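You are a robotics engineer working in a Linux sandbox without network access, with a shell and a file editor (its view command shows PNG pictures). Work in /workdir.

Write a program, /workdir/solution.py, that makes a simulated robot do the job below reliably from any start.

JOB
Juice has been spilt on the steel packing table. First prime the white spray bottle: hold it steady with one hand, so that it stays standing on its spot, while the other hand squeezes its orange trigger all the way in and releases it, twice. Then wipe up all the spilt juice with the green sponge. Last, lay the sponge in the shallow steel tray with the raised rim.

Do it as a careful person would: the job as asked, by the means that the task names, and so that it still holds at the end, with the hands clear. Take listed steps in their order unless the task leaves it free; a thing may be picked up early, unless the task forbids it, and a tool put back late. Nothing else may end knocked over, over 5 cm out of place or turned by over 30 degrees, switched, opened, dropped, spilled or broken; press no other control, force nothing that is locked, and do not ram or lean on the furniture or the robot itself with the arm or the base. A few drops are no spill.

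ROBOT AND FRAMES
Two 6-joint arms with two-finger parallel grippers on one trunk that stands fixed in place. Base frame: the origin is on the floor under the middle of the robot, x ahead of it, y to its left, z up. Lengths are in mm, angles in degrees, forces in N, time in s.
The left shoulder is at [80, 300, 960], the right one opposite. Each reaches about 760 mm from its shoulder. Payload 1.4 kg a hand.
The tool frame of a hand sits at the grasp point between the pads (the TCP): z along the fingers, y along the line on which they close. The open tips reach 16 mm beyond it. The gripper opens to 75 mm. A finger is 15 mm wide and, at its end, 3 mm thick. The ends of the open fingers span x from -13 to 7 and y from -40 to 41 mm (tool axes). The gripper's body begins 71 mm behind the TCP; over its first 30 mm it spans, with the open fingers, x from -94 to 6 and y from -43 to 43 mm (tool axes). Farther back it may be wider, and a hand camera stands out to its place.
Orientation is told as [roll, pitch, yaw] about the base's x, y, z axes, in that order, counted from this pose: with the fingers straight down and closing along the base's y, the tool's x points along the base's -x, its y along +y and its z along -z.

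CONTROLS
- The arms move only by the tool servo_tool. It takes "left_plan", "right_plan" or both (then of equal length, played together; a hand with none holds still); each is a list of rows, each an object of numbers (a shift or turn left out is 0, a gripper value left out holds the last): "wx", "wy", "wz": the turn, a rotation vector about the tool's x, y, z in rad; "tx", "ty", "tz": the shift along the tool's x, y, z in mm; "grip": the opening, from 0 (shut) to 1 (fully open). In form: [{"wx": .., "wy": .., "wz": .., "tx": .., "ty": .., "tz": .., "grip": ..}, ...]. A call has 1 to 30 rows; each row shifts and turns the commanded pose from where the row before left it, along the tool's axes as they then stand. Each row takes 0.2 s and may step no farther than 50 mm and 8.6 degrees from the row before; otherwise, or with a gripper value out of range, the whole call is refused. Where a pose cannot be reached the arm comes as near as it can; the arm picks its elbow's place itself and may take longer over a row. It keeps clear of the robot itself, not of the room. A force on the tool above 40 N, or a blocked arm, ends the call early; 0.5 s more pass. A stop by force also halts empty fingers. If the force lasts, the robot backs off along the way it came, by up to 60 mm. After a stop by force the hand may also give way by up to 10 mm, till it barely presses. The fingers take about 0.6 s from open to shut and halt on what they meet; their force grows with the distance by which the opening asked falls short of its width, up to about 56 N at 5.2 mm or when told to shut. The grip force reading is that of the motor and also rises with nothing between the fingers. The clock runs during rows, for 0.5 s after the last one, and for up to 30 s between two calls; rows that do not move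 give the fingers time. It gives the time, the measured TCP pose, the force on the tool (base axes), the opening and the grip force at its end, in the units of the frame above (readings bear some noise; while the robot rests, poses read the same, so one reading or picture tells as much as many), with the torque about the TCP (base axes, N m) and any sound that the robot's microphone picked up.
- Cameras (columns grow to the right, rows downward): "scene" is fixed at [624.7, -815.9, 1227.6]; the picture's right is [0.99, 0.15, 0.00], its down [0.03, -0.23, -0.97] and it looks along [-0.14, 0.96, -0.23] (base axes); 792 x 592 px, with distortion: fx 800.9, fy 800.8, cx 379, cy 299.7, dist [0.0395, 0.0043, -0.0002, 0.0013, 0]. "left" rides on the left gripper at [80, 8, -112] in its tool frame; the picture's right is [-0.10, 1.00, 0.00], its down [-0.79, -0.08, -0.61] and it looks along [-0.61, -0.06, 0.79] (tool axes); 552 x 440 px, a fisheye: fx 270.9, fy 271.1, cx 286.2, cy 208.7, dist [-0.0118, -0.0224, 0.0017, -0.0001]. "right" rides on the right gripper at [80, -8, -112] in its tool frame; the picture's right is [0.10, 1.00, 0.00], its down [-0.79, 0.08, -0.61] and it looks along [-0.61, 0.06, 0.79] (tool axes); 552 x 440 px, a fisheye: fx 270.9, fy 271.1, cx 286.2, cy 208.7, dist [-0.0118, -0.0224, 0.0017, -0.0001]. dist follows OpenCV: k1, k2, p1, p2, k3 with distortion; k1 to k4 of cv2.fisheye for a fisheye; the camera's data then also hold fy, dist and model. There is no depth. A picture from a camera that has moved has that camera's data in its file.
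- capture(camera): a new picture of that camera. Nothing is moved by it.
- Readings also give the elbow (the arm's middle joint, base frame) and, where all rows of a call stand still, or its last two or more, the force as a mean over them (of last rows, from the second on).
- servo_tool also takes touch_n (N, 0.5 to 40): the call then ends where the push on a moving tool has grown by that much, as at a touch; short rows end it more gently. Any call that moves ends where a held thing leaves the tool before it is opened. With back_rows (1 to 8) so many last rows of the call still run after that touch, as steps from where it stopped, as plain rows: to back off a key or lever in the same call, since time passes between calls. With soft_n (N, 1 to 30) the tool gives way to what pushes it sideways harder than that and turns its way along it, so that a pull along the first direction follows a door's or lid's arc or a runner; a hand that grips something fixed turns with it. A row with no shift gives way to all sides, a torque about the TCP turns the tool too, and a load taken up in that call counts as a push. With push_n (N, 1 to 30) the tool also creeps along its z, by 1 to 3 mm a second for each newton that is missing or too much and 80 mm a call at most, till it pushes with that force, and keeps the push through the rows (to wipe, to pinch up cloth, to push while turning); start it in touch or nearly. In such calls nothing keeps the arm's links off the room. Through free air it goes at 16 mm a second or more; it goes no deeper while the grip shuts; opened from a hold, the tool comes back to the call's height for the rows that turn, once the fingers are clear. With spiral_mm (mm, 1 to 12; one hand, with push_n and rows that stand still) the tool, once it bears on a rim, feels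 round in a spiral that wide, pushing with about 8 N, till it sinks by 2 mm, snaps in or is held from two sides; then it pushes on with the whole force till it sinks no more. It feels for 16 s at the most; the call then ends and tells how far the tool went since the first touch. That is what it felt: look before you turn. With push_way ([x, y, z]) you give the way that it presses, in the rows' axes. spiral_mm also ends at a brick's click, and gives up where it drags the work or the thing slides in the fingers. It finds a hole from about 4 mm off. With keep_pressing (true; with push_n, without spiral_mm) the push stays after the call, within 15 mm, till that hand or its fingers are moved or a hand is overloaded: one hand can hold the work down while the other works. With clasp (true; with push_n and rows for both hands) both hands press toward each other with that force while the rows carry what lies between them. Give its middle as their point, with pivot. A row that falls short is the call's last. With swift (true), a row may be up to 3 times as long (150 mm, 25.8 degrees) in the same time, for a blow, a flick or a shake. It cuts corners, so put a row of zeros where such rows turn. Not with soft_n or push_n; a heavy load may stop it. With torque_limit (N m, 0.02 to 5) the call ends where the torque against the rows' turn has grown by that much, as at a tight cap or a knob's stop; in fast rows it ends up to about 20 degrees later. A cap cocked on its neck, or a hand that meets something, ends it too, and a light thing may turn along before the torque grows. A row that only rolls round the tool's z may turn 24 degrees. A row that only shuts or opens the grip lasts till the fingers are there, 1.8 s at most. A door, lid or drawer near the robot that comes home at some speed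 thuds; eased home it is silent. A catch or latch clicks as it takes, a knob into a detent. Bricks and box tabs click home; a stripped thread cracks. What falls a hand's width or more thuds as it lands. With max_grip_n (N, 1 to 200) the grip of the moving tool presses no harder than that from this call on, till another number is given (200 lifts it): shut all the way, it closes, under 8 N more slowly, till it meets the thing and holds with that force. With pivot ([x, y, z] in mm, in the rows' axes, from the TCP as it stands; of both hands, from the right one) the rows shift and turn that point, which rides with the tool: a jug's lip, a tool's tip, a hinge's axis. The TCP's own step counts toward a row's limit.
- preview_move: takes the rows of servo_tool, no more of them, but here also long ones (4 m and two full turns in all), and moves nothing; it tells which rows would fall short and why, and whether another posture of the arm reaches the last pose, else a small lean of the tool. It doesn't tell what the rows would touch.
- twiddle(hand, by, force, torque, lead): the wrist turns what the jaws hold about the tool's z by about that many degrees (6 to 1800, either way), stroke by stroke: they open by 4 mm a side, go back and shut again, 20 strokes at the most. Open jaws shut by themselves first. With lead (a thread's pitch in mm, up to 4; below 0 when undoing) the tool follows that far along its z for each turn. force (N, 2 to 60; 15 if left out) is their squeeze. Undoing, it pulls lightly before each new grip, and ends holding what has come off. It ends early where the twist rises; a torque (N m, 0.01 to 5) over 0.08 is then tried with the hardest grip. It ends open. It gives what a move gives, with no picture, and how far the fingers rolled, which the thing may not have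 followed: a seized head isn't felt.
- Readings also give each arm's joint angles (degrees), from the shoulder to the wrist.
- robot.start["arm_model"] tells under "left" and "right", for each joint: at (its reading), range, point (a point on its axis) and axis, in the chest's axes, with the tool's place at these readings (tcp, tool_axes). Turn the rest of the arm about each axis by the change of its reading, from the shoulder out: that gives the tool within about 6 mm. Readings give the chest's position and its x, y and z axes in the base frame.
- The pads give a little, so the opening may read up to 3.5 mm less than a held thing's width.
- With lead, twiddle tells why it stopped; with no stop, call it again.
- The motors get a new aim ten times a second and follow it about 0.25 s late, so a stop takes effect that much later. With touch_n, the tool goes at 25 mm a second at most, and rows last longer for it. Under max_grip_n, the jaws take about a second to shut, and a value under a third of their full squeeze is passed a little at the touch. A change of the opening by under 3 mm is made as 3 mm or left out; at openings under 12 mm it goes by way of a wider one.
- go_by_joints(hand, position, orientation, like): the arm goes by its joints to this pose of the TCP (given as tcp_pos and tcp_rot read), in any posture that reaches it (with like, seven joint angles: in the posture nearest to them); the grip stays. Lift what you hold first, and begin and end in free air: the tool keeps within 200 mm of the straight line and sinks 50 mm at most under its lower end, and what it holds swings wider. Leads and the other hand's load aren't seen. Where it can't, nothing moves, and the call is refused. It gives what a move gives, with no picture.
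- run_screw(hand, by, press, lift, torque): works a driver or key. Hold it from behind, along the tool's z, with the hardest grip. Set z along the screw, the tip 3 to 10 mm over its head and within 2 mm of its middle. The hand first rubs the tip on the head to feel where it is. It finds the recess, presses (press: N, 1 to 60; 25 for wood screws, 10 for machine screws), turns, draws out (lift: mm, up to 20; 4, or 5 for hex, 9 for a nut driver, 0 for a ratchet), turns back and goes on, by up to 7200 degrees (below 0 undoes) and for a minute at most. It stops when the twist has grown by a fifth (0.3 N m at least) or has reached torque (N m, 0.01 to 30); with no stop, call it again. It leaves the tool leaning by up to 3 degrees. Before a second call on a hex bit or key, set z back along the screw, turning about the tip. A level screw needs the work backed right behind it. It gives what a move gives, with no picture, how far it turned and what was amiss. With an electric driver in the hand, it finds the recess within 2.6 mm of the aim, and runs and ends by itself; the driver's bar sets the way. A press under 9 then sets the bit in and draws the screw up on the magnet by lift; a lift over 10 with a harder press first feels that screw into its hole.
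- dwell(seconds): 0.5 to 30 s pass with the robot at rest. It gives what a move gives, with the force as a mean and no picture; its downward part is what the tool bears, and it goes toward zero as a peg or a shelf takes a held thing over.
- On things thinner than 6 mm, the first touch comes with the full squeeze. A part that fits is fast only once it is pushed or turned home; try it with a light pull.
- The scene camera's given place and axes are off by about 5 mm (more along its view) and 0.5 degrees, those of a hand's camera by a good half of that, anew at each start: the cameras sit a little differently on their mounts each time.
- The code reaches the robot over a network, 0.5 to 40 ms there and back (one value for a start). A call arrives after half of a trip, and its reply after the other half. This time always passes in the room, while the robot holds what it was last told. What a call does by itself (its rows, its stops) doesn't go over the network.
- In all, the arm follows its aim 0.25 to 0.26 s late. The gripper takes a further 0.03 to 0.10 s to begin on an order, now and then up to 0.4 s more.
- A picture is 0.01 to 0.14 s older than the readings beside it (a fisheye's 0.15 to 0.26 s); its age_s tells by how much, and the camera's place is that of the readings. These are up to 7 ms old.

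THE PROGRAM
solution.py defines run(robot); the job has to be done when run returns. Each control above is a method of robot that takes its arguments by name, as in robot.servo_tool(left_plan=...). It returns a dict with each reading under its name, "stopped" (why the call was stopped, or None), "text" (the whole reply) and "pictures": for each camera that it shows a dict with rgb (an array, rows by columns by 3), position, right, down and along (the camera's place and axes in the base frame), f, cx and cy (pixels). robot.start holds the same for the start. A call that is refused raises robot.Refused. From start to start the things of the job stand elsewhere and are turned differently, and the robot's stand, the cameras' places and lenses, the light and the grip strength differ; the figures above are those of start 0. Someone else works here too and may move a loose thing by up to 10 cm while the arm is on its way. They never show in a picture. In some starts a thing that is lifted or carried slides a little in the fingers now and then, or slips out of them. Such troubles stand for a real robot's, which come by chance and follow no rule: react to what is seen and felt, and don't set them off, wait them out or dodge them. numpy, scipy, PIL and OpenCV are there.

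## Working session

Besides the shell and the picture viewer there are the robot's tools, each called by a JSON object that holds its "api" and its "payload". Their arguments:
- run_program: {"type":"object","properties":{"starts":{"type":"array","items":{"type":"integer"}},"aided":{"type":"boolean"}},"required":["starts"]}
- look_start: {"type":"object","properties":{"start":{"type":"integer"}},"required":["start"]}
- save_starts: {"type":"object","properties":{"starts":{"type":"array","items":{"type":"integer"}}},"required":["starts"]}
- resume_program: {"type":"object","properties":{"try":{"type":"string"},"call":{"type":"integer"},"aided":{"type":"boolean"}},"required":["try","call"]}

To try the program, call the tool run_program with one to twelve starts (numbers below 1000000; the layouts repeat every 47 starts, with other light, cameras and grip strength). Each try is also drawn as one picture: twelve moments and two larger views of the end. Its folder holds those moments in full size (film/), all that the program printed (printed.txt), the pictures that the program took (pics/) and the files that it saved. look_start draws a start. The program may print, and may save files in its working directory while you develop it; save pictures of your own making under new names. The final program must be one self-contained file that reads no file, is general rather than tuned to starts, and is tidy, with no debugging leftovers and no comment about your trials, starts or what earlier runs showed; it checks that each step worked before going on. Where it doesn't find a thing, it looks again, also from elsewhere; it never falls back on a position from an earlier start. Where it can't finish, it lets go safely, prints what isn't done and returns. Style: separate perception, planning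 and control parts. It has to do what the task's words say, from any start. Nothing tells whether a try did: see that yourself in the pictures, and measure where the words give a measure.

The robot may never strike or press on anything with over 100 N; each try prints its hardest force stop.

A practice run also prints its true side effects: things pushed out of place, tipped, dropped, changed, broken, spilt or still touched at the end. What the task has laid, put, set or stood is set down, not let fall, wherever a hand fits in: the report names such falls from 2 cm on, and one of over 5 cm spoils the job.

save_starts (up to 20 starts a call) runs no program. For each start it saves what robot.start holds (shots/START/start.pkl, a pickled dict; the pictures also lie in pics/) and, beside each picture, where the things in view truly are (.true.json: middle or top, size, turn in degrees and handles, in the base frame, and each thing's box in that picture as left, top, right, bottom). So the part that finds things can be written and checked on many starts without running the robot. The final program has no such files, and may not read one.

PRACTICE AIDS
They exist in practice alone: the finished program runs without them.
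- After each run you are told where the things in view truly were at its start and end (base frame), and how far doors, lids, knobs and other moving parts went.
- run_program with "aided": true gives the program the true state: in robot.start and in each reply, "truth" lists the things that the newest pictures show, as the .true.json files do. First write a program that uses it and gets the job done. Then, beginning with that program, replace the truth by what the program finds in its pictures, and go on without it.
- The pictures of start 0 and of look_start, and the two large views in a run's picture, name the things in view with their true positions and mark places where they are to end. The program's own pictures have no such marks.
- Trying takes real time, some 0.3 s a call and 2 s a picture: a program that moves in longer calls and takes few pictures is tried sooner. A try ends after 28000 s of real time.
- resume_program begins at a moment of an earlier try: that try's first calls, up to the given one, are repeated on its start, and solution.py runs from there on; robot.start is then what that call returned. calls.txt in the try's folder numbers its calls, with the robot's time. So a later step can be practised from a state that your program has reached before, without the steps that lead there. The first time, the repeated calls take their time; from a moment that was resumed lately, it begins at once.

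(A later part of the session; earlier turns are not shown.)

```bash
cd /workdir && cat src/g_job.py
```

```text
# =============================================================================
# THE JOB
# =============================================================================

# Poses for the left and the right hand from which to look, in the order in which they are tried.
TABLE_VIEWS = [(pose(aim(-25, 58), (370, 150, 1120)), pose(aim(10, 58), (370, -190, 1120))),
               (pose(aim(-45, 62), (340, 90, 1120)), pose(aim(30, 64), (330, -230, 1120))),
               (pose(aim(-5, 66), (310, 210, 1110)), pose(aim(-12, 50), (390, -120, 1150)))]
BOTTLE_VIEWS = [(pose(aim(-10, 22), (360, 220, 1150)), pose(aim(40, 22), (340, -100, 1150))),
                (pose(aim(-35, 26), (380, 350, 1170)), pose(aim(20, 26), (330, 0, 1190))),
                (pose(aim(-30, 15), (330, 120, 1130)), pose(aim(45, 15), (380, -230, 1130)))]
PARKED = {hand: pose(aim(0, 58), (330, SIDE[hand] * 340, 1150)) for hand in HANDS}


class Worker:
    """Looks round, and takes hold of things, moves them and lets go of them."""

    def __init__(self, robot):
        self.arms = Arms(robot)
        self.eyes, self.estimate = Eyes(self.arms), self.arms.estimate
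        self.random = np.random.default_rng(0)
        self.loads, self.ways_out, self.entries = {}, {}, {}
        self.table = None

    def scene(self):
        return Scene({name: self.estimate.place(name) for name in self.estimate.known},
                     {hand: self.estimate.offsets(hand).copy() for hand in HANDS}, self.eyes.spill)

    def travel(self, hand, tool, watched=None):
        """Takes a hand to a pose through free air, keeping an eye on a thing there over the last stretch."""
        here = self.arms.tool(hand)
        if max(gap(here, tool)) < 12:
            return
        way = find_way(self.scene(), hand, solve(hand, here)[0], solve(hand, tool)[0],
                       self.arms.balls(OTHER[hand]), self.random)
        for distance in (150, 95, 45) if watched else ():
            count = np.argmax([gap(frame, tool)[0] < distance for frame in way])
            if count:
                self.go(hand, way[:count])
                self.confirm(hand, watched, in_passing=True)
                way = way[count:]
        self.go(hand, way)

    def go(self, hand, way):
        if not self.arms.follow(hand, way):
            raise Setback(f"the {hand} hand was stopped on its way")

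    def look_from(self, tools):
        for hand, tool in zip(HANDS, tools):
            with suppress(Setback):
                self.travel(hand, tool)
        return [self.eyes.look(hand) for hand in HANDS]

    def survey(self, names, vantages):
        """Looks from one pair of poses after the other until all the named things are found."""
        for tools in vantages:
            views = self.look_from(tools)
            if "sealer" in self.estimate.known:
                for view in views:
                    self.eyes.track("sealer", view)
            else:
                self.eyes.find("sealer", views)
            names = [name for name in names if not self.eyes.find(name, views)]
            if not names:
                return views
        raise Setback("not found: " + ", ".join(names))

    def look_round(self):
        for hand in HANDS:
            tool = self.arms.tool(hand)
            if tool[2, 3] < TABLE_Z + 100:
                self.arms.follow(hand, [pose(aim(bearing(-tool[:3, 0]), 85), (*tool[:2, 3], TABLE_Z + 115))])
        self.survey(["sponge", "tray", "spill"], TABLE_VIEWS)
        self.table = self.eyes.table()

    def confirm(self, hand, name, in_passing=False):
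        """Makes sure with a hand's camera that a thing still stands where it was seen.
        In passing, the thing may be out of view."""
        expected = self.estimate.place(name)
        if not self.eyes.refresh(name, [self.eyes.look(hand)]) and not in_passing:
            raise Setback(f"the {name} is not where it was")
        if max(gap(expected, self.estimate.place(name))) > (20 if in_passing else 12):
            raise Setback(f"the {name} has moved")

    def close_in(self, hand, name, stages, entry=FULL_OPENING, leeway=6.0):
        """Takes the hand, opened to entry, through poses in a thing's frame, looking at the thing at each."""
        if OTHER[hand] not in self.loads:
            self.travel(OTHER[hand], PARKED[OTHER[hand]])
        self.travel(hand, self.estimate.place(name) @ stages[0], name if name == "bottle" else None)
        self.confirm(hand, name)
        self.ways_out[hand], self.entries[hand] = self.estimate.place(name) @ stages[0], entry
        self.arms.open_to(hand, entry)
        for stage in stages[1:]:
            self.arms.settle(hand, self.estimate.place(name) @ stage, leeway)
            self.confirm(hand, name)
            self.line_up(hand, name, stage, leeway)

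    def line_up(self, hand, name, stage, leeway=6.0):
        if not self.arms.settle(hand, self.estimate.place(name) @ stage, leeway):
            raise Setback(f"the {hand} hand did not get to the {name}")

    def load_pose(self, load):
        return self.arms.tool(load.hand) @ inverse(load.grasp)

    def check_hold(self, load):
        if self.arms.grip_force(load.hand) < 2.5 or self.arms.opening(load.hand) < load.opening - 12:
            raise Setback(f"the {load.name} is not in the hand")

    def let_go(self, hand):
        """Lowers what the hand holds until it rests on something, opens the hand and backs away.
        A bottle that has slipped may still hang on the fingers by its head."""
        load = self.loads.pop(hand, None)
        if load and (self.arms.holds(hand) or load.name == "bottle"):
            self.arms.relax(hand, self.load_pose(load)[2, 3] - TABLE_Z)
            TRUTH("lowered " + load.name, hand)
            self.estimate.move(load.name, self.load_pose(load), 5)
            self.arms.open_to(hand, load.opening + 10)
        if hand in self.ways_out:
            self.arms.open_to(hand, self.entries[hand])
            self.arms.follow(hand, [self.ways_out.pop(hand)], 12)
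        self.arms.open_to(hand, FULL_OPENING)

    def attempt(self, title, step):
        """Tries a step until it works, letting go after each setback; tells whether it did."""
        for _ in range(6):
            try:
                step()
                return True
            except (Setback, self.arms.robot.Refused) as setback:
                print(f"{title}: {setback}")
                LOG("SETBACK", title, setback)
                for hand in sorted(HANDS, key=self.loads.__contains__):
                    self.let_go(hand)
        return False


class Primer:
    """Primes the bottle with both hands."""

    HOLD_FORCE, CARRY_FORCE, SQUEEZE_FORCE = 20, 45, 45

    def __init__(self, worker):
        self.worker, self.arms, self.estimate = worker, worker.arms, worker.estimate
        self.spot, self.squeezes = None, 0

    def close_in(self, hand, grasp):
        stages = grasp.tool @ shift(z=[-STANDOFF, -45, -24, -12, 0])
        on_body = grasp.tool[2, 3] < NECK_HEIGHT - 30
        self.worker.close_in(hand, "bottle", stages, grasp.entry, 11.0 if on_body else 6.0)

    def take_hold(self, hand, hold, force):
        self.close_in(hand, hold)
        bottle = self.estimate.place("bottle")
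        if self.spot is None:
            self.spot = bottle
        self.arms.grip(hand, hold.width + 12)
        if abs(self.arms.grip(hand, 0, force) - hold.width) > 10:
            raise Setback("the hand has not closed on the bottle")
        LOG("hold", hold.width, self.arms.opening(hand), self.arms.grip_force(hand))
        self.estimate.move("bottle", bottle, 4)
        self.worker.confirm(hand, "bottle")
        grasp = inverse(self.estimate.place("bottle")) @ self.arms.tool(hand)
        self.worker.loads[hand] = Load("bottle", hand, grasp, self.arms.opening(hand))
        return self.worker.loads[hand]

    def take_weight(self, load, frame):
        """Pulls upward until the soft arm bears the bottle and has it nearly as high as frame."""
        goal = frame @ load.grasp
        for _ in range(15):
            lack = goal[2, 3] - self.arms.tool(load.hand)[2, 3]
            if lack < 6:
                return
            self.arms.follow(load.hand, [shift(z=12 - lack) @ goal], 7)
            self.worker.check_hold(load)
        raise Setback("the bottle does not come off the table")

    def check_slide(self, load):
        eyes = self.worker.eyes
        slide = slide_in_hand(eyes.look(load.hand), self.arms.tool(load.hand), load.grasp, eyes.screens("bottle"))
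        LOG("slide", slide, self.worker.load_pose(load)[2, 3] - TABLE_Z, self.arms.readings[load.hand + "_ft_force"])
        if slide > 9:
            raise Setback("the bottle has slid in the fingers")

    def move_bottle(self, goal):
        """Turns the standing bottle to goal or, if that is elsewhere, takes it there barely off the table."""
        worker, arms = self.worker, self.arms
        hand, hold = plan_carry(worker.scene(), goal)
        LOG("carry", hand, DESC(hold.tool), difference(goal, self.estimate.place("bottle"))[[0, 1, 5]] * [1, 1, 57])
        lift = carry_height(self.estimate.place("bottle"), goal)
        load = self.take_hold(hand, hold, self.CARRY_FORCE)
        start = self.estimate.place("bottle")
        way = find_carry(worker.scene(), load, start, goal if lift else pose(goal[:3, :3], start[:3, 3]), lift)
        arms.follow(hand, [shift(z=12) @ arms.tool(hand)], 7)
        for last, frame in zip(way[:1] + way, way):
            self.take_weight(load, last)
            higher = np.clip(worker.load_pose(load)[2, 3] - frame[2, 3], 0, 5)
            arms.settle(hand, shift(z=higher) @ frame @ load.grasp)
            self.estimate.move("bottle", worker.load_pose(load), 1.5)
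            worker.ways_out[hand] = self.estimate.place("bottle") @ load.grasp @ shift(z=-STANDOFF)
            worker.check_hold(load)
            if lift:
                self.check_slide(load)
            if gap(worker.load_pose(load), frame)[0] > 30:
                raise Setback("the bottle does not follow its way")
        worker.let_go(hand)
        TRUTH("released", hand)

    def squeeze(self, hand, grasp):
        """One squeeze and release. The hand follows the trigger, so that the finger behind the neck stays put."""
        arms, start = self.arms, self.arms.tool(hand)
        backward = -start[:3, 1] * np.sign(grasp.tool[0, 1])

        def step(travel, opening):
            tool = arms.by_wrist(hand, start[:3, 3] + backward * travel / 2)
            arms.servo(hand, [self.estimate.reading(hand, tool)], [opening], max_grip_n=self.SQUEEZE_FORCE)

        for travel in np.linspace(0, TRIGGER_STROKE, 4):
            step(travel, grasp.width - 1 - travel)
        width = arms.grip(hand, 0, self.SQUEEZE_FORCE)
        LOG("squeezed", grasp.width, width, arms.grip_force(hand))
        TRUTH("squeezed", hand)
        for travel in np.linspace(TRIGGER_STROKE, 0, 3)[1:]:
            step(travel, grasp.width - travel)
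        arms.grip(hand, FULL_OPENING)
        if not 2 * COLLAR_RADIUS + 4 < width < grasp.width - TRIGGER_STROKE + 3:
            raise Setback("the trigger has not gone all the way in")
        self.squeezes += 1

    def find_bottle(self):
        """Finds the bottle and, if it is far off, has a closer look at it with the hand on its side."""
        worker = self.worker
        views = worker.survey(["bottle"], BOTTLE_VIEWS)
        foot = self.estimate.place("bottle")[:3, 3]
        if min(math.dist(view.eye[:2], foot[:2]) for view in views) > 480:
            hand = HANDS[int(foot[1] < 0)]
            axes = aim(bearing(foot[:2] - (TURRET_X, SIDE[hand] * TURRET_Y)), 10)
            with suppress(Setback):
                worker.travel(hand, pose(axes, foot + 230 * UP) @ shift(z=-170))
                worker.eyes.find("bottle", [worker.eyes.look(hand)])
        return self.estimate.place("bottle")

    def prepare(self):
        """Finds the bottle and sees to it that both hands can get at it; returns the plan for them."""
        for _ in range(4):
            here = self.find_bottle()
            plan = plan_priming(self.worker.scene(), here if self.spot is None else self.spot, self.worker.random)
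            LOG("plan", plan.cost, plan.holder, DESC(plan.hold.tool), "|", DESC(plan.squeeze.tool))
            if np.allclose(plan.stand, here):
                return plan
            away, turned = gap(plan.stand, here)
            print(f"The two hands cannot both get at the bottle as it stands; for the priming it is "
                  f"moved by {away:.0f} mm and turned by {turned:.0f} degrees.")
            self.move_bottle(plan.stand)
        raise Setback("the bottle will not stand where both hands can get at it")

    def prime(self):
        worker = self.worker
        if self.squeezes == 2:
            return
        plan = self.prepare()
        load, hand = self.take_hold(plan.holder, plan.hold, self.HOLD_FORCE), OTHER[plan.holder]
        worker.travel(hand, self.estimate.place("bottle") @ plan.squeeze.tool @ shift(z=-STANDOFF))
        worker.confirm(hand, "bottle")
        grasp = plan_squeeze(worker.scene(), hand, plan.squeeze, self.arms.balls(load.hand))
        LOG("squeeze", DESC(grasp.tool))
        self.close_in(hand, grasp)
        while self.squeezes < 2:
            worker.check_hold(load)
            worker.line_up(hand, "bottle", grasp.tool)
            self.squeeze(hand, grasp)
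            self.estimate.move("bottle", self.estimate.place("bottle"), 2)
            worker.confirm(hand, "bottle")
        worker.let_go(hand)
        worker.travel(hand, PARKED[hand])
        worker.let_go(load.hand)

    def put_back(self):
        """Sees to it that the bottle is left standing as it was found."""
        for _ in range(0 if self.spot is None else 3):
            here = self.find_bottle()
            LOG("astray", *gap(here, self.spot))
            if max(gap(here, self.spot)) < ON_SPOT:
                return
            self.move_bottle(plan_return(self.worker.scene(), self.spot))
        if self.spot is not None:
            raise Setback("the bottle will not go back on its spot")


class Wiper:
    """Wipes up the spill and puts the sponge away."""

    OVER_TABLE, OVER_RIM, PRESS = 17.0, TRAY_SIZE[2] + 13, 12.0

    def __init__(self, worker):
        self.worker, self.arms, self.estimate = worker, worker.arms, worker.estimate
        self.warned = False

    def take_sponge(self, load):
        LOG("sponge grasp", load.hand, load.grasp[:3, 2:].T.ravel())
        self.worker.close_in(load.hand, "sponge", shift(z=[70, 36, 0]) @ load.grasp, leeway=9.0)
        self.arms.grip(load.hand, load.opening)
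        LOG("sponge held", self.arms.opening(load.hand), self.arms.grip_force(load.hand))
        self.worker.loads[load.hand] = load
        self.worker.check_hold(load)

    def guide(self, load, frames, step):
        """Takes the sponge through poses. Its giving way in the fingers may end a move as if it were lost."""
        for _ in range(8):
            through = self.arms.follow(load.hand, [frame @ load.grasp for frame in frames], step)
            tool = self.arms.tool(load.hand)
            self.worker.ways_out[load.hand] = shift(z=TABLE_Z + 95 - tool[2, 3]) @ tool
            self.worker.check_hold(load)
            if through:
                return
            if "left the tool" not in self.arms.readings["text"]:
                break
            frames = frames[np.argmin([sum(gap(frame, self.worker.load_pose(load))) for frame in frames]):]
        raise Setback("the sponge was stopped on its way")

    def carry(self, load, start, goal, height):
        """Lifts the sponge to height and takes it over goal."""
        path = find_carry(self.worker.scene(), load, start, goal, height)
        self.guide(load, path[:1], 10)
        self.arms.settle(load.hand, path[0] @ load.grasp)
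        self.guide(load, path[1:], 15)
        self.arms.settle(load.hand, path[-1] @ load.grasp)

    def lower(self, load, goal):
        self.guide(load, [shift(z=-2) @ goal], 5)

    def wipe_once(self, wet):
        worker, use = self.worker, partial(plan_strokes, wet)
        height = self.OVER_RIM if self.in_tray() else self.OVER_TABLE
        load = plan_sponge_grasp(worker.scene(), use, height)
        self.take_sponge(load)
        strokes = poses_for(use, worker.scene(), load)
        rest, = poses_for(partial(plan_rest, worker.table), worker.scene(), load)
        self.carry(load, self.estimate.place("sponge"), strokes[0], height)
        self.lower(load, strokes[0])
        self.guide(load, [shift(z=-self.PRESS) @ worker.load_pose(load)], 6)
        sunk = shift(z=worker.load_pose(load)[2, 3] - TABLE_Z)
        LOG("pressed", sunk[2, 3], self.arms.readings[load.hand + "_ft_force"], len(strokes))
        self.guide(load, [sunk @ frame for frame in strokes + strokes[::-1]], 10)
        LOG("wiped", worker.load_pose(load)[:3, 3] - strokes[0][:3, 3], self.arms.readings[load.hand + "_ft_force"], self.arms.grip_force(load.hand))
        self.arms.relax(load.hand)
        self.carry(load, strokes[0], rest, self.OVER_TABLE)
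        self.lower(load, rest)
        worker.let_go(load.hand)

    def look_over(self):
        """Finds sponge and tray anew, and the bottle if it shows."""
        views = self.worker.survey(["sponge", "tray"], TABLE_VIEWS)
        self.worker.eyes.refresh("bottle", views)
        return views

    def inspect(self):
        """The points where juice shows, and those of the spill that are hidden."""
        views, others = self.look_over(), TABLE_VIEWS[1:]
        while self.in_tray() and others and len(self.worker.eyes.juice(views)[1]):
            views += self.worker.look_from(others.pop(0))
        return self.worker.eyes.juice(views)

    def wipe(self):
        wet, hidden = self.inspect()
        if len(wet):
            self.wipe_once(np.vstack([wet, hidden]))
            if len(self.inspect()[0]):
                raise Setback("some juice is left")

    def in_tray(self):
        corners = apply(inverse(self.estimate.place("tray")) @ self.estimate.place("sponge"), SPONGE[0].corners)
        return (np.abs(corners[:, :2]) < TRAY_SIZE[:2] / 2 - 10).all()

    def tray_seems_moved(self, hand):
        """Looks at the tray with a hand that is free."""
        position = TABLE_VIEWS[0][HANDS.index(hand)][:3, 3]
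        with suppress(Setback):
            self.worker.travel(hand, pose(aim(bearing(self.estimate.place("tray")[:3, 3] - position), 56), position))
        return self.worker.eyes.tray_seems_moved(self.worker.eyes.look(hand))

    def put_away(self):
        """Lays the sponge in the tray; if no hand gets from the one to the other, it is brought nearer."""
        worker, use = self.worker, plan_laying
        self.look_over()
        if self.in_tray():
            return
        try:
            load = plan_sponge_grasp(worker.scene(), use, self.OVER_RIM)
        except Setback:
            use = partial(plan_rest, worker.table)
            load = plan_sponge_grasp(worker.scene(), use, self.OVER_RIM)
        self.take_sponge(load)
        start, goal = self.estimate.place("sponge"), poses_for(use, worker.scene(), load)[0]
        self.carry(load, start, goal, self.OVER_RIM)
        if not self.warned and self.tray_seems_moved(OTHER[load.hand]):
            print("The tray seems to have moved; the sponge is put back for a clear look at it.")
            self.carry(load, goal, start, self.OVER_RIM)
            self.warned, goal = True, start
        self.lower(load, goal)
        worker.let_go(load.hand)
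        self.look_over()
        if not self.in_tray():
            raise Setback("the sponge does not lie in the tray")


def run(robot):
    worker = Worker(robot)
    primer, wiper = Primer(worker), Wiper(worker)
    finding, priming = "finding the things", "priming the bottle"
    steps = [(finding, worker.look_round, None),
             (priming, primer.prime, finding),
             ("leaving the bottle on its spot", primer.put_back, None),
             ("wiping up the juice", wiper.wipe, priming),
             ("laying the sponge in the tray", wiper.put_away, priming)]
    undone = []
    # The resting sponge may hide some juice, so the last two steps are gone over again once it is away.
    for title, step, prerequisite in steps + steps[-2:]:
        if title not in undone and (prerequisite in undone or not worker.attempt(title, step)):
            undone.append(title)
    print("Not done: " + ", ".join(undone) if undone else "Done.")
```

```bash
cd /workdir && cat src/e_plan.py
```

```text
# =============================================================================
# PLANNING
# =============================================================================

PROHIBITIVE, HANDLING = 100.0, 8.0
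STANDOFF = 85.0
ON_SPOT = 17.0
LANE_WIDTH = 45.0
SPONGE_GRIP = 33.0
VIA_LOW, VIA_HIGH = np.radians([-40, -25, 30, -75, 15, -100]), np.radians([60, 90, 150, 78, 165, 100])


class Setback(Exception):
    """A step cannot go on as things stand."""


class Field:
    """The distance from some parts, tabulated."""

    MARGIN = 80.0

    def __init__(self, parts, step):
        corners = np.vstack([part.corners for part in parts])
        self.low, self.step = corners.min(0) - self.MARGIN, step
        inside = np.zeros(((corners.max(0) + self.MARGIN - self.low) / step).astype(int), bool)
        for part in parts:
            first, last = ((limit - self.low) // step for limit in (part.corners.min(0), part.corners.max(0)))
            cells = lattice(*map(np.arange, first, last + 2))
            for face in part.faces:
                cells = cells[(self.low + cells * step) @ face[:3] + face[3] < 0.4 * step]
            inside[tuple(cells.astype(int).T)] = True
        self.table = np.float32(ndimage.distance_transform_edt(~inside) * step)

    def __call__(self, frame, points):
        cells = (apply(inverse(frame), points) - self.low) / self.step
        near = ((cells > 0) & (cells < np.array(self.table.shape) - 1)).all(-1)
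        distance = np.full(near.shape, self.MARGIN)
        distance[near] = ndimage.map_coordinates(self.table, cells[near].T, order=1)
        return distance


@lru_cache(maxsize=None)
def field(name):
    return Field(*{"bottle": (BOTTLE, 2.0), "head": (BOTTLE[3:5], 2.0), "trigger": (TRIGGER, 2.0),
                   "sponge": (SPONGE, 3.0), "sealer": (SEALER + SEALER_LINK, 3.0), "tray": (TRAY, 4.0)}[name])


def shortfall(value, least, ample):
    """A cost that grows from 0 at an ample value to 3 at the least, and is prohibitive below that."""
    lack = np.maximum(ample - value, 0) / (ample - least)
    return np.where(lack <= 1, 3 * lack ** 2, PROHIBITIVE + 10 * lack)


def ball_gap(first, second):
    """The least distance between two sets of balls, each a pair of centres (..., n, 3) and radii."""
    (a, radii_a), (b, radii_b) = first, second
    a, b = (np.broadcast_to(c, np.broadcast_shapes(a.shape[:-2], b.shape[:-2], (1,)) + c.shape[-2:]) for c in (a, b))
    return np.array([(cdist(*pair) - radii_a[:, None] - radii_b).min() for pair in zip(a, b)])


def clear_of(name, balls, which=slice(None)):
    """How far some of the balls, given in a thing's frame, stay from it."""
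    return (field(name)(pose(), balls[0][..., which, :]) - balls[1][which]).min(-1)


Load = namedtuple("Load", "name hand grasp opening")


class Scene:
    """The things on the table, the spill and the arms' joint offsets, as the planners take them."""

    def __init__(self, places, offsets, spill):
        self.places, self.offsets, self.spill = places, offsets, spill

    def without(self, name):
        return Scene({key: frame for key, frame in self.places.items() if key != name}, self.offsets, self.spill)

    def reach(self, hand, tools):
        """Joints for the poses, and a cost of their nearness to the arm's limits."""
        joints, spare, room = solve(hand, tools, self.offsets[hand])
        return joints, shortfall(spare, 4, 20) + shortfall(room, 2, 12)

    def clearance(self, balls, above_table=slice(None)):
        """How far sets of balls stay from the things, and some of them from the table."""
        centres, radii = balls
        distance = np.full(centres.shape[:-1], Field.MARGIN)
        distance[..., above_table] = centres[..., above_table, 2] - TABLE_Z
        for name, frame in self.places.items():
            distance = np.minimum(distance, field(name)(frame, centres))
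        return (distance - radii).min(-1)

    def arm_cost(self, hand, tools, opening):
        joints, cost = self.reach(hand, tools)
        return cost + shortfall(self.clearance(arm_balls(hand, joints, opening), BEHIND_FINGERS), 8, 25)

    def thing_cost(self, name, frames):
        return shortfall(self.without(name).clearance((apply(frames, SKIN[name]), 0), slice(0)), 5, 18)

    def load_cost(self, load, frames):
        """The cost of holding a load at each of the frames."""
        return (self.without(load.name).arm_cost(load.hand, frames @ load.grasp, load.opening)
                + self.thing_cost(load.name, frames))

    def from_spill(self, frames):
        return cdist(frames[:, :2, 3], self.spill[::5, :2]).min(1, initial=math.inf)


# ----- grasps on the bottle, in its frame -----

Grasps = namedtuple("Grasps", "tool width entry cost")


def some(grasps, which):
    return Grasps(*(values[which] for values in grasps))


def entry_cost(tools, opening):
    """A cost of how near the open hand comes to the bottle on its way in."""
    sweep = [hand_balls(tools @ shift(z=-back), opening) for back in (0, 10, 25)]
    return (shortfall(clear_of("bottle", sweep[0], BEHIND_FINGERS), 7, 16)
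            + shortfall(np.min([clear_of("bottle", balls, FINGERS) for balls in sweep], 0), 3, 7))


def overlap(tools, points):
    """How far the fingers' faces reach over the best covered of the points."""
    x, _, z = np.moveaxis((points - tools[:, None, :3, 3]) @ tools[:, :3, :3], -1, 0)
    return np.min([5 - x, FINGER_TIP - z, 0.69 * x - 0.72 * z + 12.3, 0.83 * x - 0.56 * z + 15], 0).max(1)


@lru_cache(maxsize=None)
def squeeze_grasps():
    """Pinches across trigger and neck, each attitude at the height and depth that suit it best."""
    side, skew, dip, roll = lattice((-1, 1), range(-21, 22, 7), range(-24, 25, 8), (0, 6, 12)).T
    axes = aim(90 * side + skew, dip, -side * roll)
    across = axes[:, :, 1] * np.sign(axes[:, :1, 1])
    front = across @ TRIGGER_KNEE + 7 * np.abs(across[:, 1])
    back = np.minimum(207 * across[:, 2] - COLLAR_RADIUS, 192 * across[:, 2] - NECK_RADIUS)
    tools, costs = [], []
    for height, depth in lattice(range(194, 211, 2), range(-8, 5, 3)):
        middle = np.array([15.0, 0.0, height])
        tool = pose(axes, middle + across * ((front + back) / 2 - across @ middle)[:, None]) @ shift(z=depth)
        squeezed = hand_balls(shift(*-TRIGGER_STROKE / 2 * across.T) @ tool, front - back - TRIGGER_STROKE)
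        headroom = [clear_of("head", balls, FINGERS) for balls in (hand_balls(tool, FULL_OPENING), squeezed)]
        tools.append(tool)
        costs.append(entry_cost(tool, FULL_OPENING) + shortfall(np.min(headroom, 0), 3, 9)
                     + shortfall(overlap(tool, lattice((42,), (0,), range(210, 225, 2))), 1, 8)
                     + shortfall(overlap(tool, lattice((-15,), (0,), range(188, 223, 2))), 4, 9))
    best = np.argmin(costs, 0), np.arange(len(axes))
    cost = np.array(costs)[best] + (skew / 11) ** 2 + (dip / 30) ** 2 + (roll / 18) ** 2
    return some(Grasps(np.array(tools)[best], front - back, np.full(len(cost), FULL_OPENING), cost), cost < PROHIBITIVE)


def bottle_grasps(azimuths, dips, heights):
    """Grasps on the body, shoulder, neck or head; at a depth of 1 the bottle's axis is between the pads."""
    azimuth, dip, level, depth = lattice(azimuths, dips, range(len(heights)), (0.15, 0.3, 0.5, 0.75, 1.0)).T
    height = np.take(heights, level.astype(int))
    on_head = height == HEAD_HEIGHT
    sections = [HEAD_SECTION if z == HEAD_HEIGHT else bottle_section(z - 6, len(HEAD_SECTION)) for z in heights]
    rim = np.array(sections)[level.astype(int)] @ (1, 1j, 0) * np.exp(-1j * np.radians(azimuth))[:, None]
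    nearest = rim.real.min(1)
    tips = 14 + (1 - depth) * nearest
    rows, slip, contacts = np.arange(len(rim)), 0, []
    for side in (-1, 1):
        index = np.where(rim.real < tips[:, None] - 3, side * rim.imag, -np.inf).argmax(1)
        contacts.append((rim[rows, index], np.roll(rim, -1, 1)[rows, index] - rim[rows, index - 1]))
    (first, _), (second, _) = contacts
    skew = np.degrees(np.abs(np.angle((second - first) / 1j)))
    for contact, tangent in contacts:
        slant = np.degrees(np.abs(np.arcsin(np.cos(np.angle(tangent / (second - first))))))
        slip = np.maximum(slip, slant * (contact.real > tips - 8) * ~on_head)
    skew = np.where(on_head, 1.4 * np.abs(wrap(azimuth, 180)), skew)
    middle = (tips + 0.5j * (first + second).imag) * np.exp(1j * np.radians(azimuth))
    tool = pose(aim(azimuth, dip), stacked(middle.real, middle.imag, height - dip / 8)) @ shift(z=-FINGER_TIP)
    width = np.where(on_head, np.ptp(HEAD_SECTION[:, 1]), (second - first).imag)
    shut, entry = hand_balls(tool, width), np.where(height == NECK_HEIGHT, 2 * COLLAR_RADIUS + 13, FULL_OPENING)
    spare = np.minimum(clear_of("trigger", shut, FINGERS), np.where(on_head, math.inf, clear_of("head", shut, FINGERS)))
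    cost = (3 * shortfall(-skew, -29, 0) + shortfall(-slip, -22, -4) + shortfall(tips - nearest, 10, 30) + on_head
            + (dip / 60) ** 2 + entry_cost(tool, entry) + shortfall(spare, 4, 9))
    return some(Grasps(tool, width, entry, cost), cost < PROHIBITIVE)


@lru_cache(maxsize=None)
def hold_grasps():
    """Firm grasps anywhere on the bottle."""
    heights = (60, 90, 105, 120, 135, 150, 165, NECK_HEIGHT, HEAD_HEIGHT)
    grasps = bottle_grasps(range(-180, 180, 10), range(-24, 61, 12), heights)
    return some(grasps, grasps.cost < 3)


@lru_cache(maxsize=None)
def carry_grasps():
    """Grasps on the neck or head, since the tapering shoulder would slip from the fingers."""
    return bottle_grasps(range(-180, 180, 5), (-24, -20, -16, -12, 0, 12, 24, 36), (NECK_HEIGHT, HEAD_HEIGHT))


def approach_cost(scene, hand, bottle, grasps, limit=PROHIBITIVE):
    """The cost of bringing the open hand to each of the grasps on a bottle that stands so; those that
    are over the limit for their reach alone are not looked into."""
    tools = bottle @ grasps.tool
    cost = scene.reach(hand, tools)[1]
    near = grasps.cost + cost < limit
    if near.any():
        cost[near] = np.max([scene.without("bottle").arm_cost(hand, tools[near] @ shift(z=-back), FULL_OPENING)
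                             for back in (0, 30, STANDOFF)], 0)
    return grasps.cost + cost


def crowding_cost(holder_balls, hand, tools, least=10):
    """A cost of how near a hand comes to the holding arm on its way in to each of the poses."""
    postures = [solve(hand, tools @ shift(z=-back))[0] for back in (0, 30, 70)]
    gaps = [ball_gap(holder_balls, arm_balls(hand, joints, FULL_OPENING)) for joints in postures]
    return 1.5 * shortfall(np.min(gaps, 0), least, 26)


Priming = namedtuple("Priming", "cost stand holder hold squeeze", defaults=[None] * 4)


def plan_roles(scene, stand, limit, random):
    """The best hold for one hand and squeeze for the other with the bottle at stand, if under limit."""
    best, firm = Priming(limit), hold_grasps()
    for holder, squeezer in OTHER.items():
        roles = ((holder, firm), (squeezer, squeeze_grasps()))
        bounds = [approach_cost(scene, hand, stand, pool, 0).min() for hand, pool in roles]
        if sum(bounds) >= best.cost:
            continue
        pairs = np.add.outer(*(approach_cost(scene, hand, stand, pool, best.cost - bound)
                               for (hand, pool), bound in zip(roles, bounds[::-1])))
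        cheap = np.argwhere(pairs < best.cost)
        if len(cheap):
            holds, squeezes = cheap[np.argsort(pairs[tuple(cheap.T)] + 2 * np.log(random.random(len(cheap))))[:600]].T
            hold, squeeze = some(firm, holds), some(squeeze_grasps(), squeezes)
            balls = arm_balls(holder, solve(holder, stand @ hold.tool)[0], hold.width)
            cost = pairs[holds, squeezes] + crowding_cost(balls, squeezer, stand @ squeeze.tool)
            if cost.min() < best.cost:
                best = Priming(cost.min(), stand, holder, some(hold, cost.argmin()), some(squeeze, cost.argmin()))
    return best


def departure_cost(spot, stands):
    """A cost of the bottle's being turned on its spot, and a much higher one of its being off it."""
    turned, _, _, away = np.moveaxis(np.linalg.norm(stands - spot, axis=-2), -1, 0)
    return 2 * turned + np.interp(away, (0, 10, 43, 53, 300), (0, 1, 9, 24, 40))


def other_stands(scene, spot, x, y, yaws):
    """Poses of the bottle round its spot and where it now stands, with their costs, the cheapest first."""
    here = scene.places["bottle"]
    places = np.vstack([here[:3, 3], spot[:3, 3] + lattice(x, y, (0,))])
    stands = pose((spot @ upright(0, 0, 0, yaws))[:, None, :3, :3], places).reshape(-1, 4, 4)
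    cost = (departure_cost(spot, stands) + [carry_height(here, stand) / 5 for stand in stands]
            + scene.thing_cost("bottle", stands) + shortfall(scene.from_spill(stands), 45, 60))
    return [(cost[index], stands[index]) for index in np.argsort(cost) if cost[index] < PROHIBITIVE]


def plan_priming(scene, spot, random):
    """How to prime the bottle as it stands. Only if the two hands cannot both get at it well is it
    turned on its spot first, and only if that will not do either is it brought within their reach."""
    here = scene.places["bottle"]
    best = plan_roles(scene, here, 12, random)
    best = best if best.holder else plan_roles(scene, here, 25, random)
    least = best.cost + departure_cost(spot, here) - HANDLING if best.holder else PROHIBITIVE
    nearer = -np.r_[0:50:8, 60:220:20]
    patience = 40
    for cost, stand in other_stands(scene, spot, nearer, np.sign(spot[1, 3]) * nearer, range(-90, 91, 15)):
        if cost + 2 >= least or not patience:
            break
        plan = plan_roles(scene, stand, min(least - cost, 12), random)
        if plan.holder and max(gap(stand, here)) > 7:
            patience -= 1
            with suppress(Setback):
                plan_carry(scene, stand)
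                best, least = plan, plan.cost + cost
    if not best.holder:
        raise Setback("no way was found for both hands to get at the bottle")
    return best


def plan_squeeze(scene, hand, planned, holder_balls):
    """A squeeze near the planned one that suits where the bottle and the holding hand turn out to be."""
    bottle, pool = scene.places["bottle"], squeeze_grasps()
    cost = (approach_cost(scene, hand, bottle, pool) + crowding_cost(holder_balls, hand, bottle @ pool.tool, 7)
            + np.linalg.norm((pool.tool - planned.tool)[:, :3, :3], axis=(1, 2)))
    if cost.min() >= PROHIBITIVE:
        raise Setback("the second hand cannot get at the trigger")
    return some(pool, cost.argmin())


def carry_height(start, goal):
    return 17.0 if gap(start, goal)[0] > 4 else 0.0


def plan_carry(scene, goal):
    """A hand and a grasp with which the bottle can be taken to goal."""
    start, pool = scene.places["bottle"], carry_grasps()
    height = carry_height(start, goal)
    costs = np.array([sum(approach_cost(scene, hand, end, pool) for end in (start, goal)) for hand in HANDS])
    costs += np.linalg.norm(pool.tool[:, :2, 3], axis=1) / 3
    while costs.min() < PROHIBITIVE:
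        which, index = np.unravel_index(costs.argmin(), costs.shape)
        with suppress(Setback):
            find_carry(scene, Load("bottle", HANDS[which], *some(pool, index)[:2]), start, goal, height)
            return HANDS[which], some(pool, index)
        costs[which, pool.tool[:, :3, 2] @ pool.tool[index, :3, 2] > 0.92] = PROHIBITIVE
    raise Setback("no hand can take the bottle there")


def plan_return(scene, spot):
    """A pose on the bottle's spot that it can be taken to."""
    for _, stand in other_stands(scene, spot, (-8, 0, 8), (-8, 0, 8), (-8, 0, 8)):
        with suppress(Setback):
            if max(gap(stand, spot)) < ON_SPOT - 5 and plan_carry(scene, stand):
                return stand
    raise Setback("no hand can take the bottle back")


# ----- the sponge -----

def put_cost(scene, load, frames):
    """The cost of lowering a load to each of the frames and letting go, or of taking it from there."""
    opened = load._replace(opening=FULL_OPENING)
    return np.max([scene.load_cost(opened, shift(z=height) @ frames) for height in (0, 35, 70)], 0)


def cheapest(cost, frames):
    return cost.min(initial=PROHIBITIVE), list(frames[np.argsort(cost)[:1]])


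def headings(hand, point):
    """Yaws of the sponge that a hand may manage at a point."""
    return bearing(point[:2] - (TURRET_X, SIDE[hand] * TURRET_Y)) + np.arange(-60, 61, 10)


def plan_strokes(wet, scene, load):
    """The cost of taking the sponge sideways over the wet points, lane by lane, and its poses on the way.
    Lanes are cut short where something is in the way; each point should get well under the sponge."""
    choices = [(PROHIBITIVE, [])]
    for yaw, aside in lattice(headings(load.hand, wet.mean(0)), (-20, 0, 20)):
        frame = upright(*wet.mean(0), yaw)
        spots = apply(inverse(frame), wet[::1 + len(wet) // 500])[:, :2]
        (near, right), (far, left) = spots.min(0) - (8, 16), spots.max(0) + (8, 16)
        borders = np.linspace(near, far, math.ceil((far - near) / LANE_WIDTH) + 1)
        path, costs = [], []
        for index, lane in enumerate((borders[1:] + borders[:-1]) / 2 + aside):
            stops = stacked(lane, np.linspace(right, left, 19)[::(-1) ** index])
            cost = scene.load_cost(load, frame @ shift(*stops.T))
            runs = ndimage.label(cost < PROHIBITIVE)[0]
            if runs.any():
                longest = runs == np.bincount(runs)[1:].argmax() + 1
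                path += list(stops[longest])
                costs += list(cost[longest])
        if path:
            cover = (SPONGE_SIZE[:2] / 2 - np.abs(spots[:, None] - path)).min(2).max(1)
            missed = (np.clip(24 - cover.min(), 0, 30) / 5) ** 2 + 40 * np.mean(cover < 8)
            choices.append((np.mean(costs) + abs(aside) / 10 + missed, list(frame @ shift(*np.transpose(path)))))
    return min(choices, key=lambda choice: choice[0])


def plan_laying(scene, load):
    """The cost of laying the sponge in the tray, and the pose for it there."""
    tray = scene.places["tray"]
    x, y, yaw = lattice(np.arange(-30, 31, 10), np.arange(-20, 21, 10), headings(load.hand, tray[:3, 3])).T
    frames = tray @ upright(x, y, TRAY_FLOOR, yaw - bearing(tray[:3, 0]))
    cost = put_cost(scene, load, frames) + (x ** 2 + y ** 2) / 15 ** 2
    return cheapest(cost, frames)


def sponge_grasp(end, dip, back):
    """A grasp across the sponge, with the fingertips well above the table."""
    axes = aim(0, dip)
    return upright(0, 0, 0, end) @ pose(axes, (-back, 0, 8 - (axes @ (5, 0, FINGER_TIP))[2]))


def plan_rest(table, scene, load):
    """The cost of putting the sponge aside, and a pose for it on the table's known part (a hull), if
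    possible one that is off the spill and from which a hand can take it to the tray."""
    middle = scene.spill.mean(0)
    x, y, yaw = lattice(*[middle[axis] + np.arange(-160, 161, 20) for axis in (0, 1)], headings(load.hand, middle)).T
    frames = upright(x, y, TABLE_Z, yaw)
    inside, away = -(stacked(x, y, 1) @ table.equations.T).max(1), scene.from_spill(frames)
    cost = shortfall(inside, 20, 40) + np.interp(away, (0, 60, 65, 80, 200), (30, 18, 5, 2.5, 6.5))
    frames, cost = frames[cost < PROHIBITIVE], cost[cost < PROHIBITIVE]
    cost += put_cost(scene, load, frames)
    frames, cost = frames[cost < PROHIBITIVE], cost[cost < PROHIBITIVE]
    onward = np.full(len(frames), 40.0)
    for next_load in (Load("sponge", hand, sponge_grasp(0, 45, 3), SPONGE_GRIP) for hand in HANDS):
        onward = np.minimum(onward, plan_laying(scene, next_load)[0] + put_cost(scene, next_load, frames))
    return cheapest(cost + onward, frames)


def poses_for(use, scene, load):
    """The sponge's poses for a use, which is one of the planners above."""
    cost, frames = use(scene, load)
    if cost >= PROHIBITIVE:
        raise Setback("there is no room for the sponge")
    return frames


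def plan_sponge_grasp(scene, use, height):
    """The hand and grasp that serve best for taking the sponge, carrying it at height and using it."""
    start, choices = scene.places["sponge"], []
    for hand in HANDS:
        for end, dip, back in lattice((0, 180), (41, 45, 50, 57, 65), (3, 13, 23)):
            load = Load("sponge", hand, sponge_grasp(end, dip, back), SPONGE_GRIP)
            tools = shift(z=[0, 35, 70]) @ start @ load.grasp
            cost = scene.without("sponge").arm_cost(hand, tools, FULL_OPENING).max()
            if cost < PROHIBITIVE:
                more, frames = use(scene, load)
                choices.append((cost + more + (back / 12) ** 2 + ((dip - 60) / 15) ** 2, load, frames))
    for cost, load, frames in sorted(choices, key=lambda choice: choice[0]):
        with suppress(Setback):
            if cost < PROHIBITIVE and find_carry(scene, load, start, frames[0], height):
                return load
    raise Setback("no hand can take the sponge to where it is needed")


# ----- ways through free air -----

def find_way(scene, hand, start, goal, other_arm, random):
    """Tool poses that lead from the joints start to the joints goal, clear of all."""
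    def margin(joints):
        balls = arm_balls(hand, joints, FULL_OPENING)
        return np.minimum(scene.clearance(balls), ball_gap(balls, other_arm))

    def leg(first, second):
        return np.linspace(first, second, 2 + int(np.abs(second - first).max() / math.radians(2.5)))[1:]

    def passable(joints):
        away = cdist(forward(hand, joints)[0][:, :3, 3], forward(hand, ends)[0][:, :3, 3])
        return (margin(joints) > np.minimum(28, (at_ends - 3 + 0.08 * away).min(1))).all()

    ends = np.array([start, goal])
    at_ends = margin(ends)
    for attempt in range(400 if at_ends[1] > 4 else 0):
        detour = random.normal(0, 1, (2, 6)) * math.radians(1.5 * math.sqrt(attempt))
        stops = np.linspace(start, goal, 4)[1:3] + detour * 0.5 + detour[::-1] * 0.5 * (attempt % 2)
        stops = [start, *np.clip(stops, np.minimum(VIA_LOW, ends.min(0)), np.maximum(VIA_HIGH, ends.max(0))), goal]
        joints = np.vstack([leg(*pair) for pair in zip(stops, stops[1:])])
        if passable(joints[::5]) and passable(joints):
            return list(forward(hand, joints)[0])
    raise Setback(f"the {hand} hand has no clear way")


def find_carry(scene, load, start, goal, height):
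    """Poses of a load that lead from start to goal at a height above the table, clear of all."""
    yaw = bearing(start[:3, 0])
    ends = np.array([(*start[:2, 3], yaw), (*goal[:2, 3], yaw + bearing((inverse(start) @ goal)[:3, 0]))])
    line = np.linspace(*ends, 2 + int(np.linalg.norm(ends[1] - ends[0]) / 12))
    around = lattice(*map(np.arange, ends.min(0) - (75, 75, 45), ends.max(0) + (80, 80, 50), [15] * 3))
    for stations in (line, np.vstack([line, around])):
        frames = upright(*stations.T[:2], TABLE_Z + height, stations[:, 2])
        cost = scene.reach(load.hand, frames @ load.grasp)[1]
        cost[cost < PROHIBITIVE] = scene.load_cost(load, frames[cost < PROHIBITIVE])
        cost[[0, len(line) - 1]] = np.minimum(cost[[0, len(line) - 1]], 6)
        if cost.max() < cost[[0, len(line) - 1]].max() + 1 and stations is line:
            return list(frames)
    free = np.flatnonzero(cost < PROHIBITIVE)
    first, second = free[cKDTree(stations[free]).query_pairs(27, output_type="ndarray").T]
    effort = (1 + np.linalg.norm(stations[first] - stations[second], axis=1)) * (1 + cost[first] + cost[second])
    total, before = dijkstra(csr_matrix((effort, (first, second)), (len(cost),) * 2), False, 0, True)
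    way = [len(line) - 1]
    if np.isinf(total[way[0]]):
        raise Setback(f"there is no clear way for the {load.name}")
    while way[0]:
        way.insert(0, before[way[0]])
    return list(frames[way])
```

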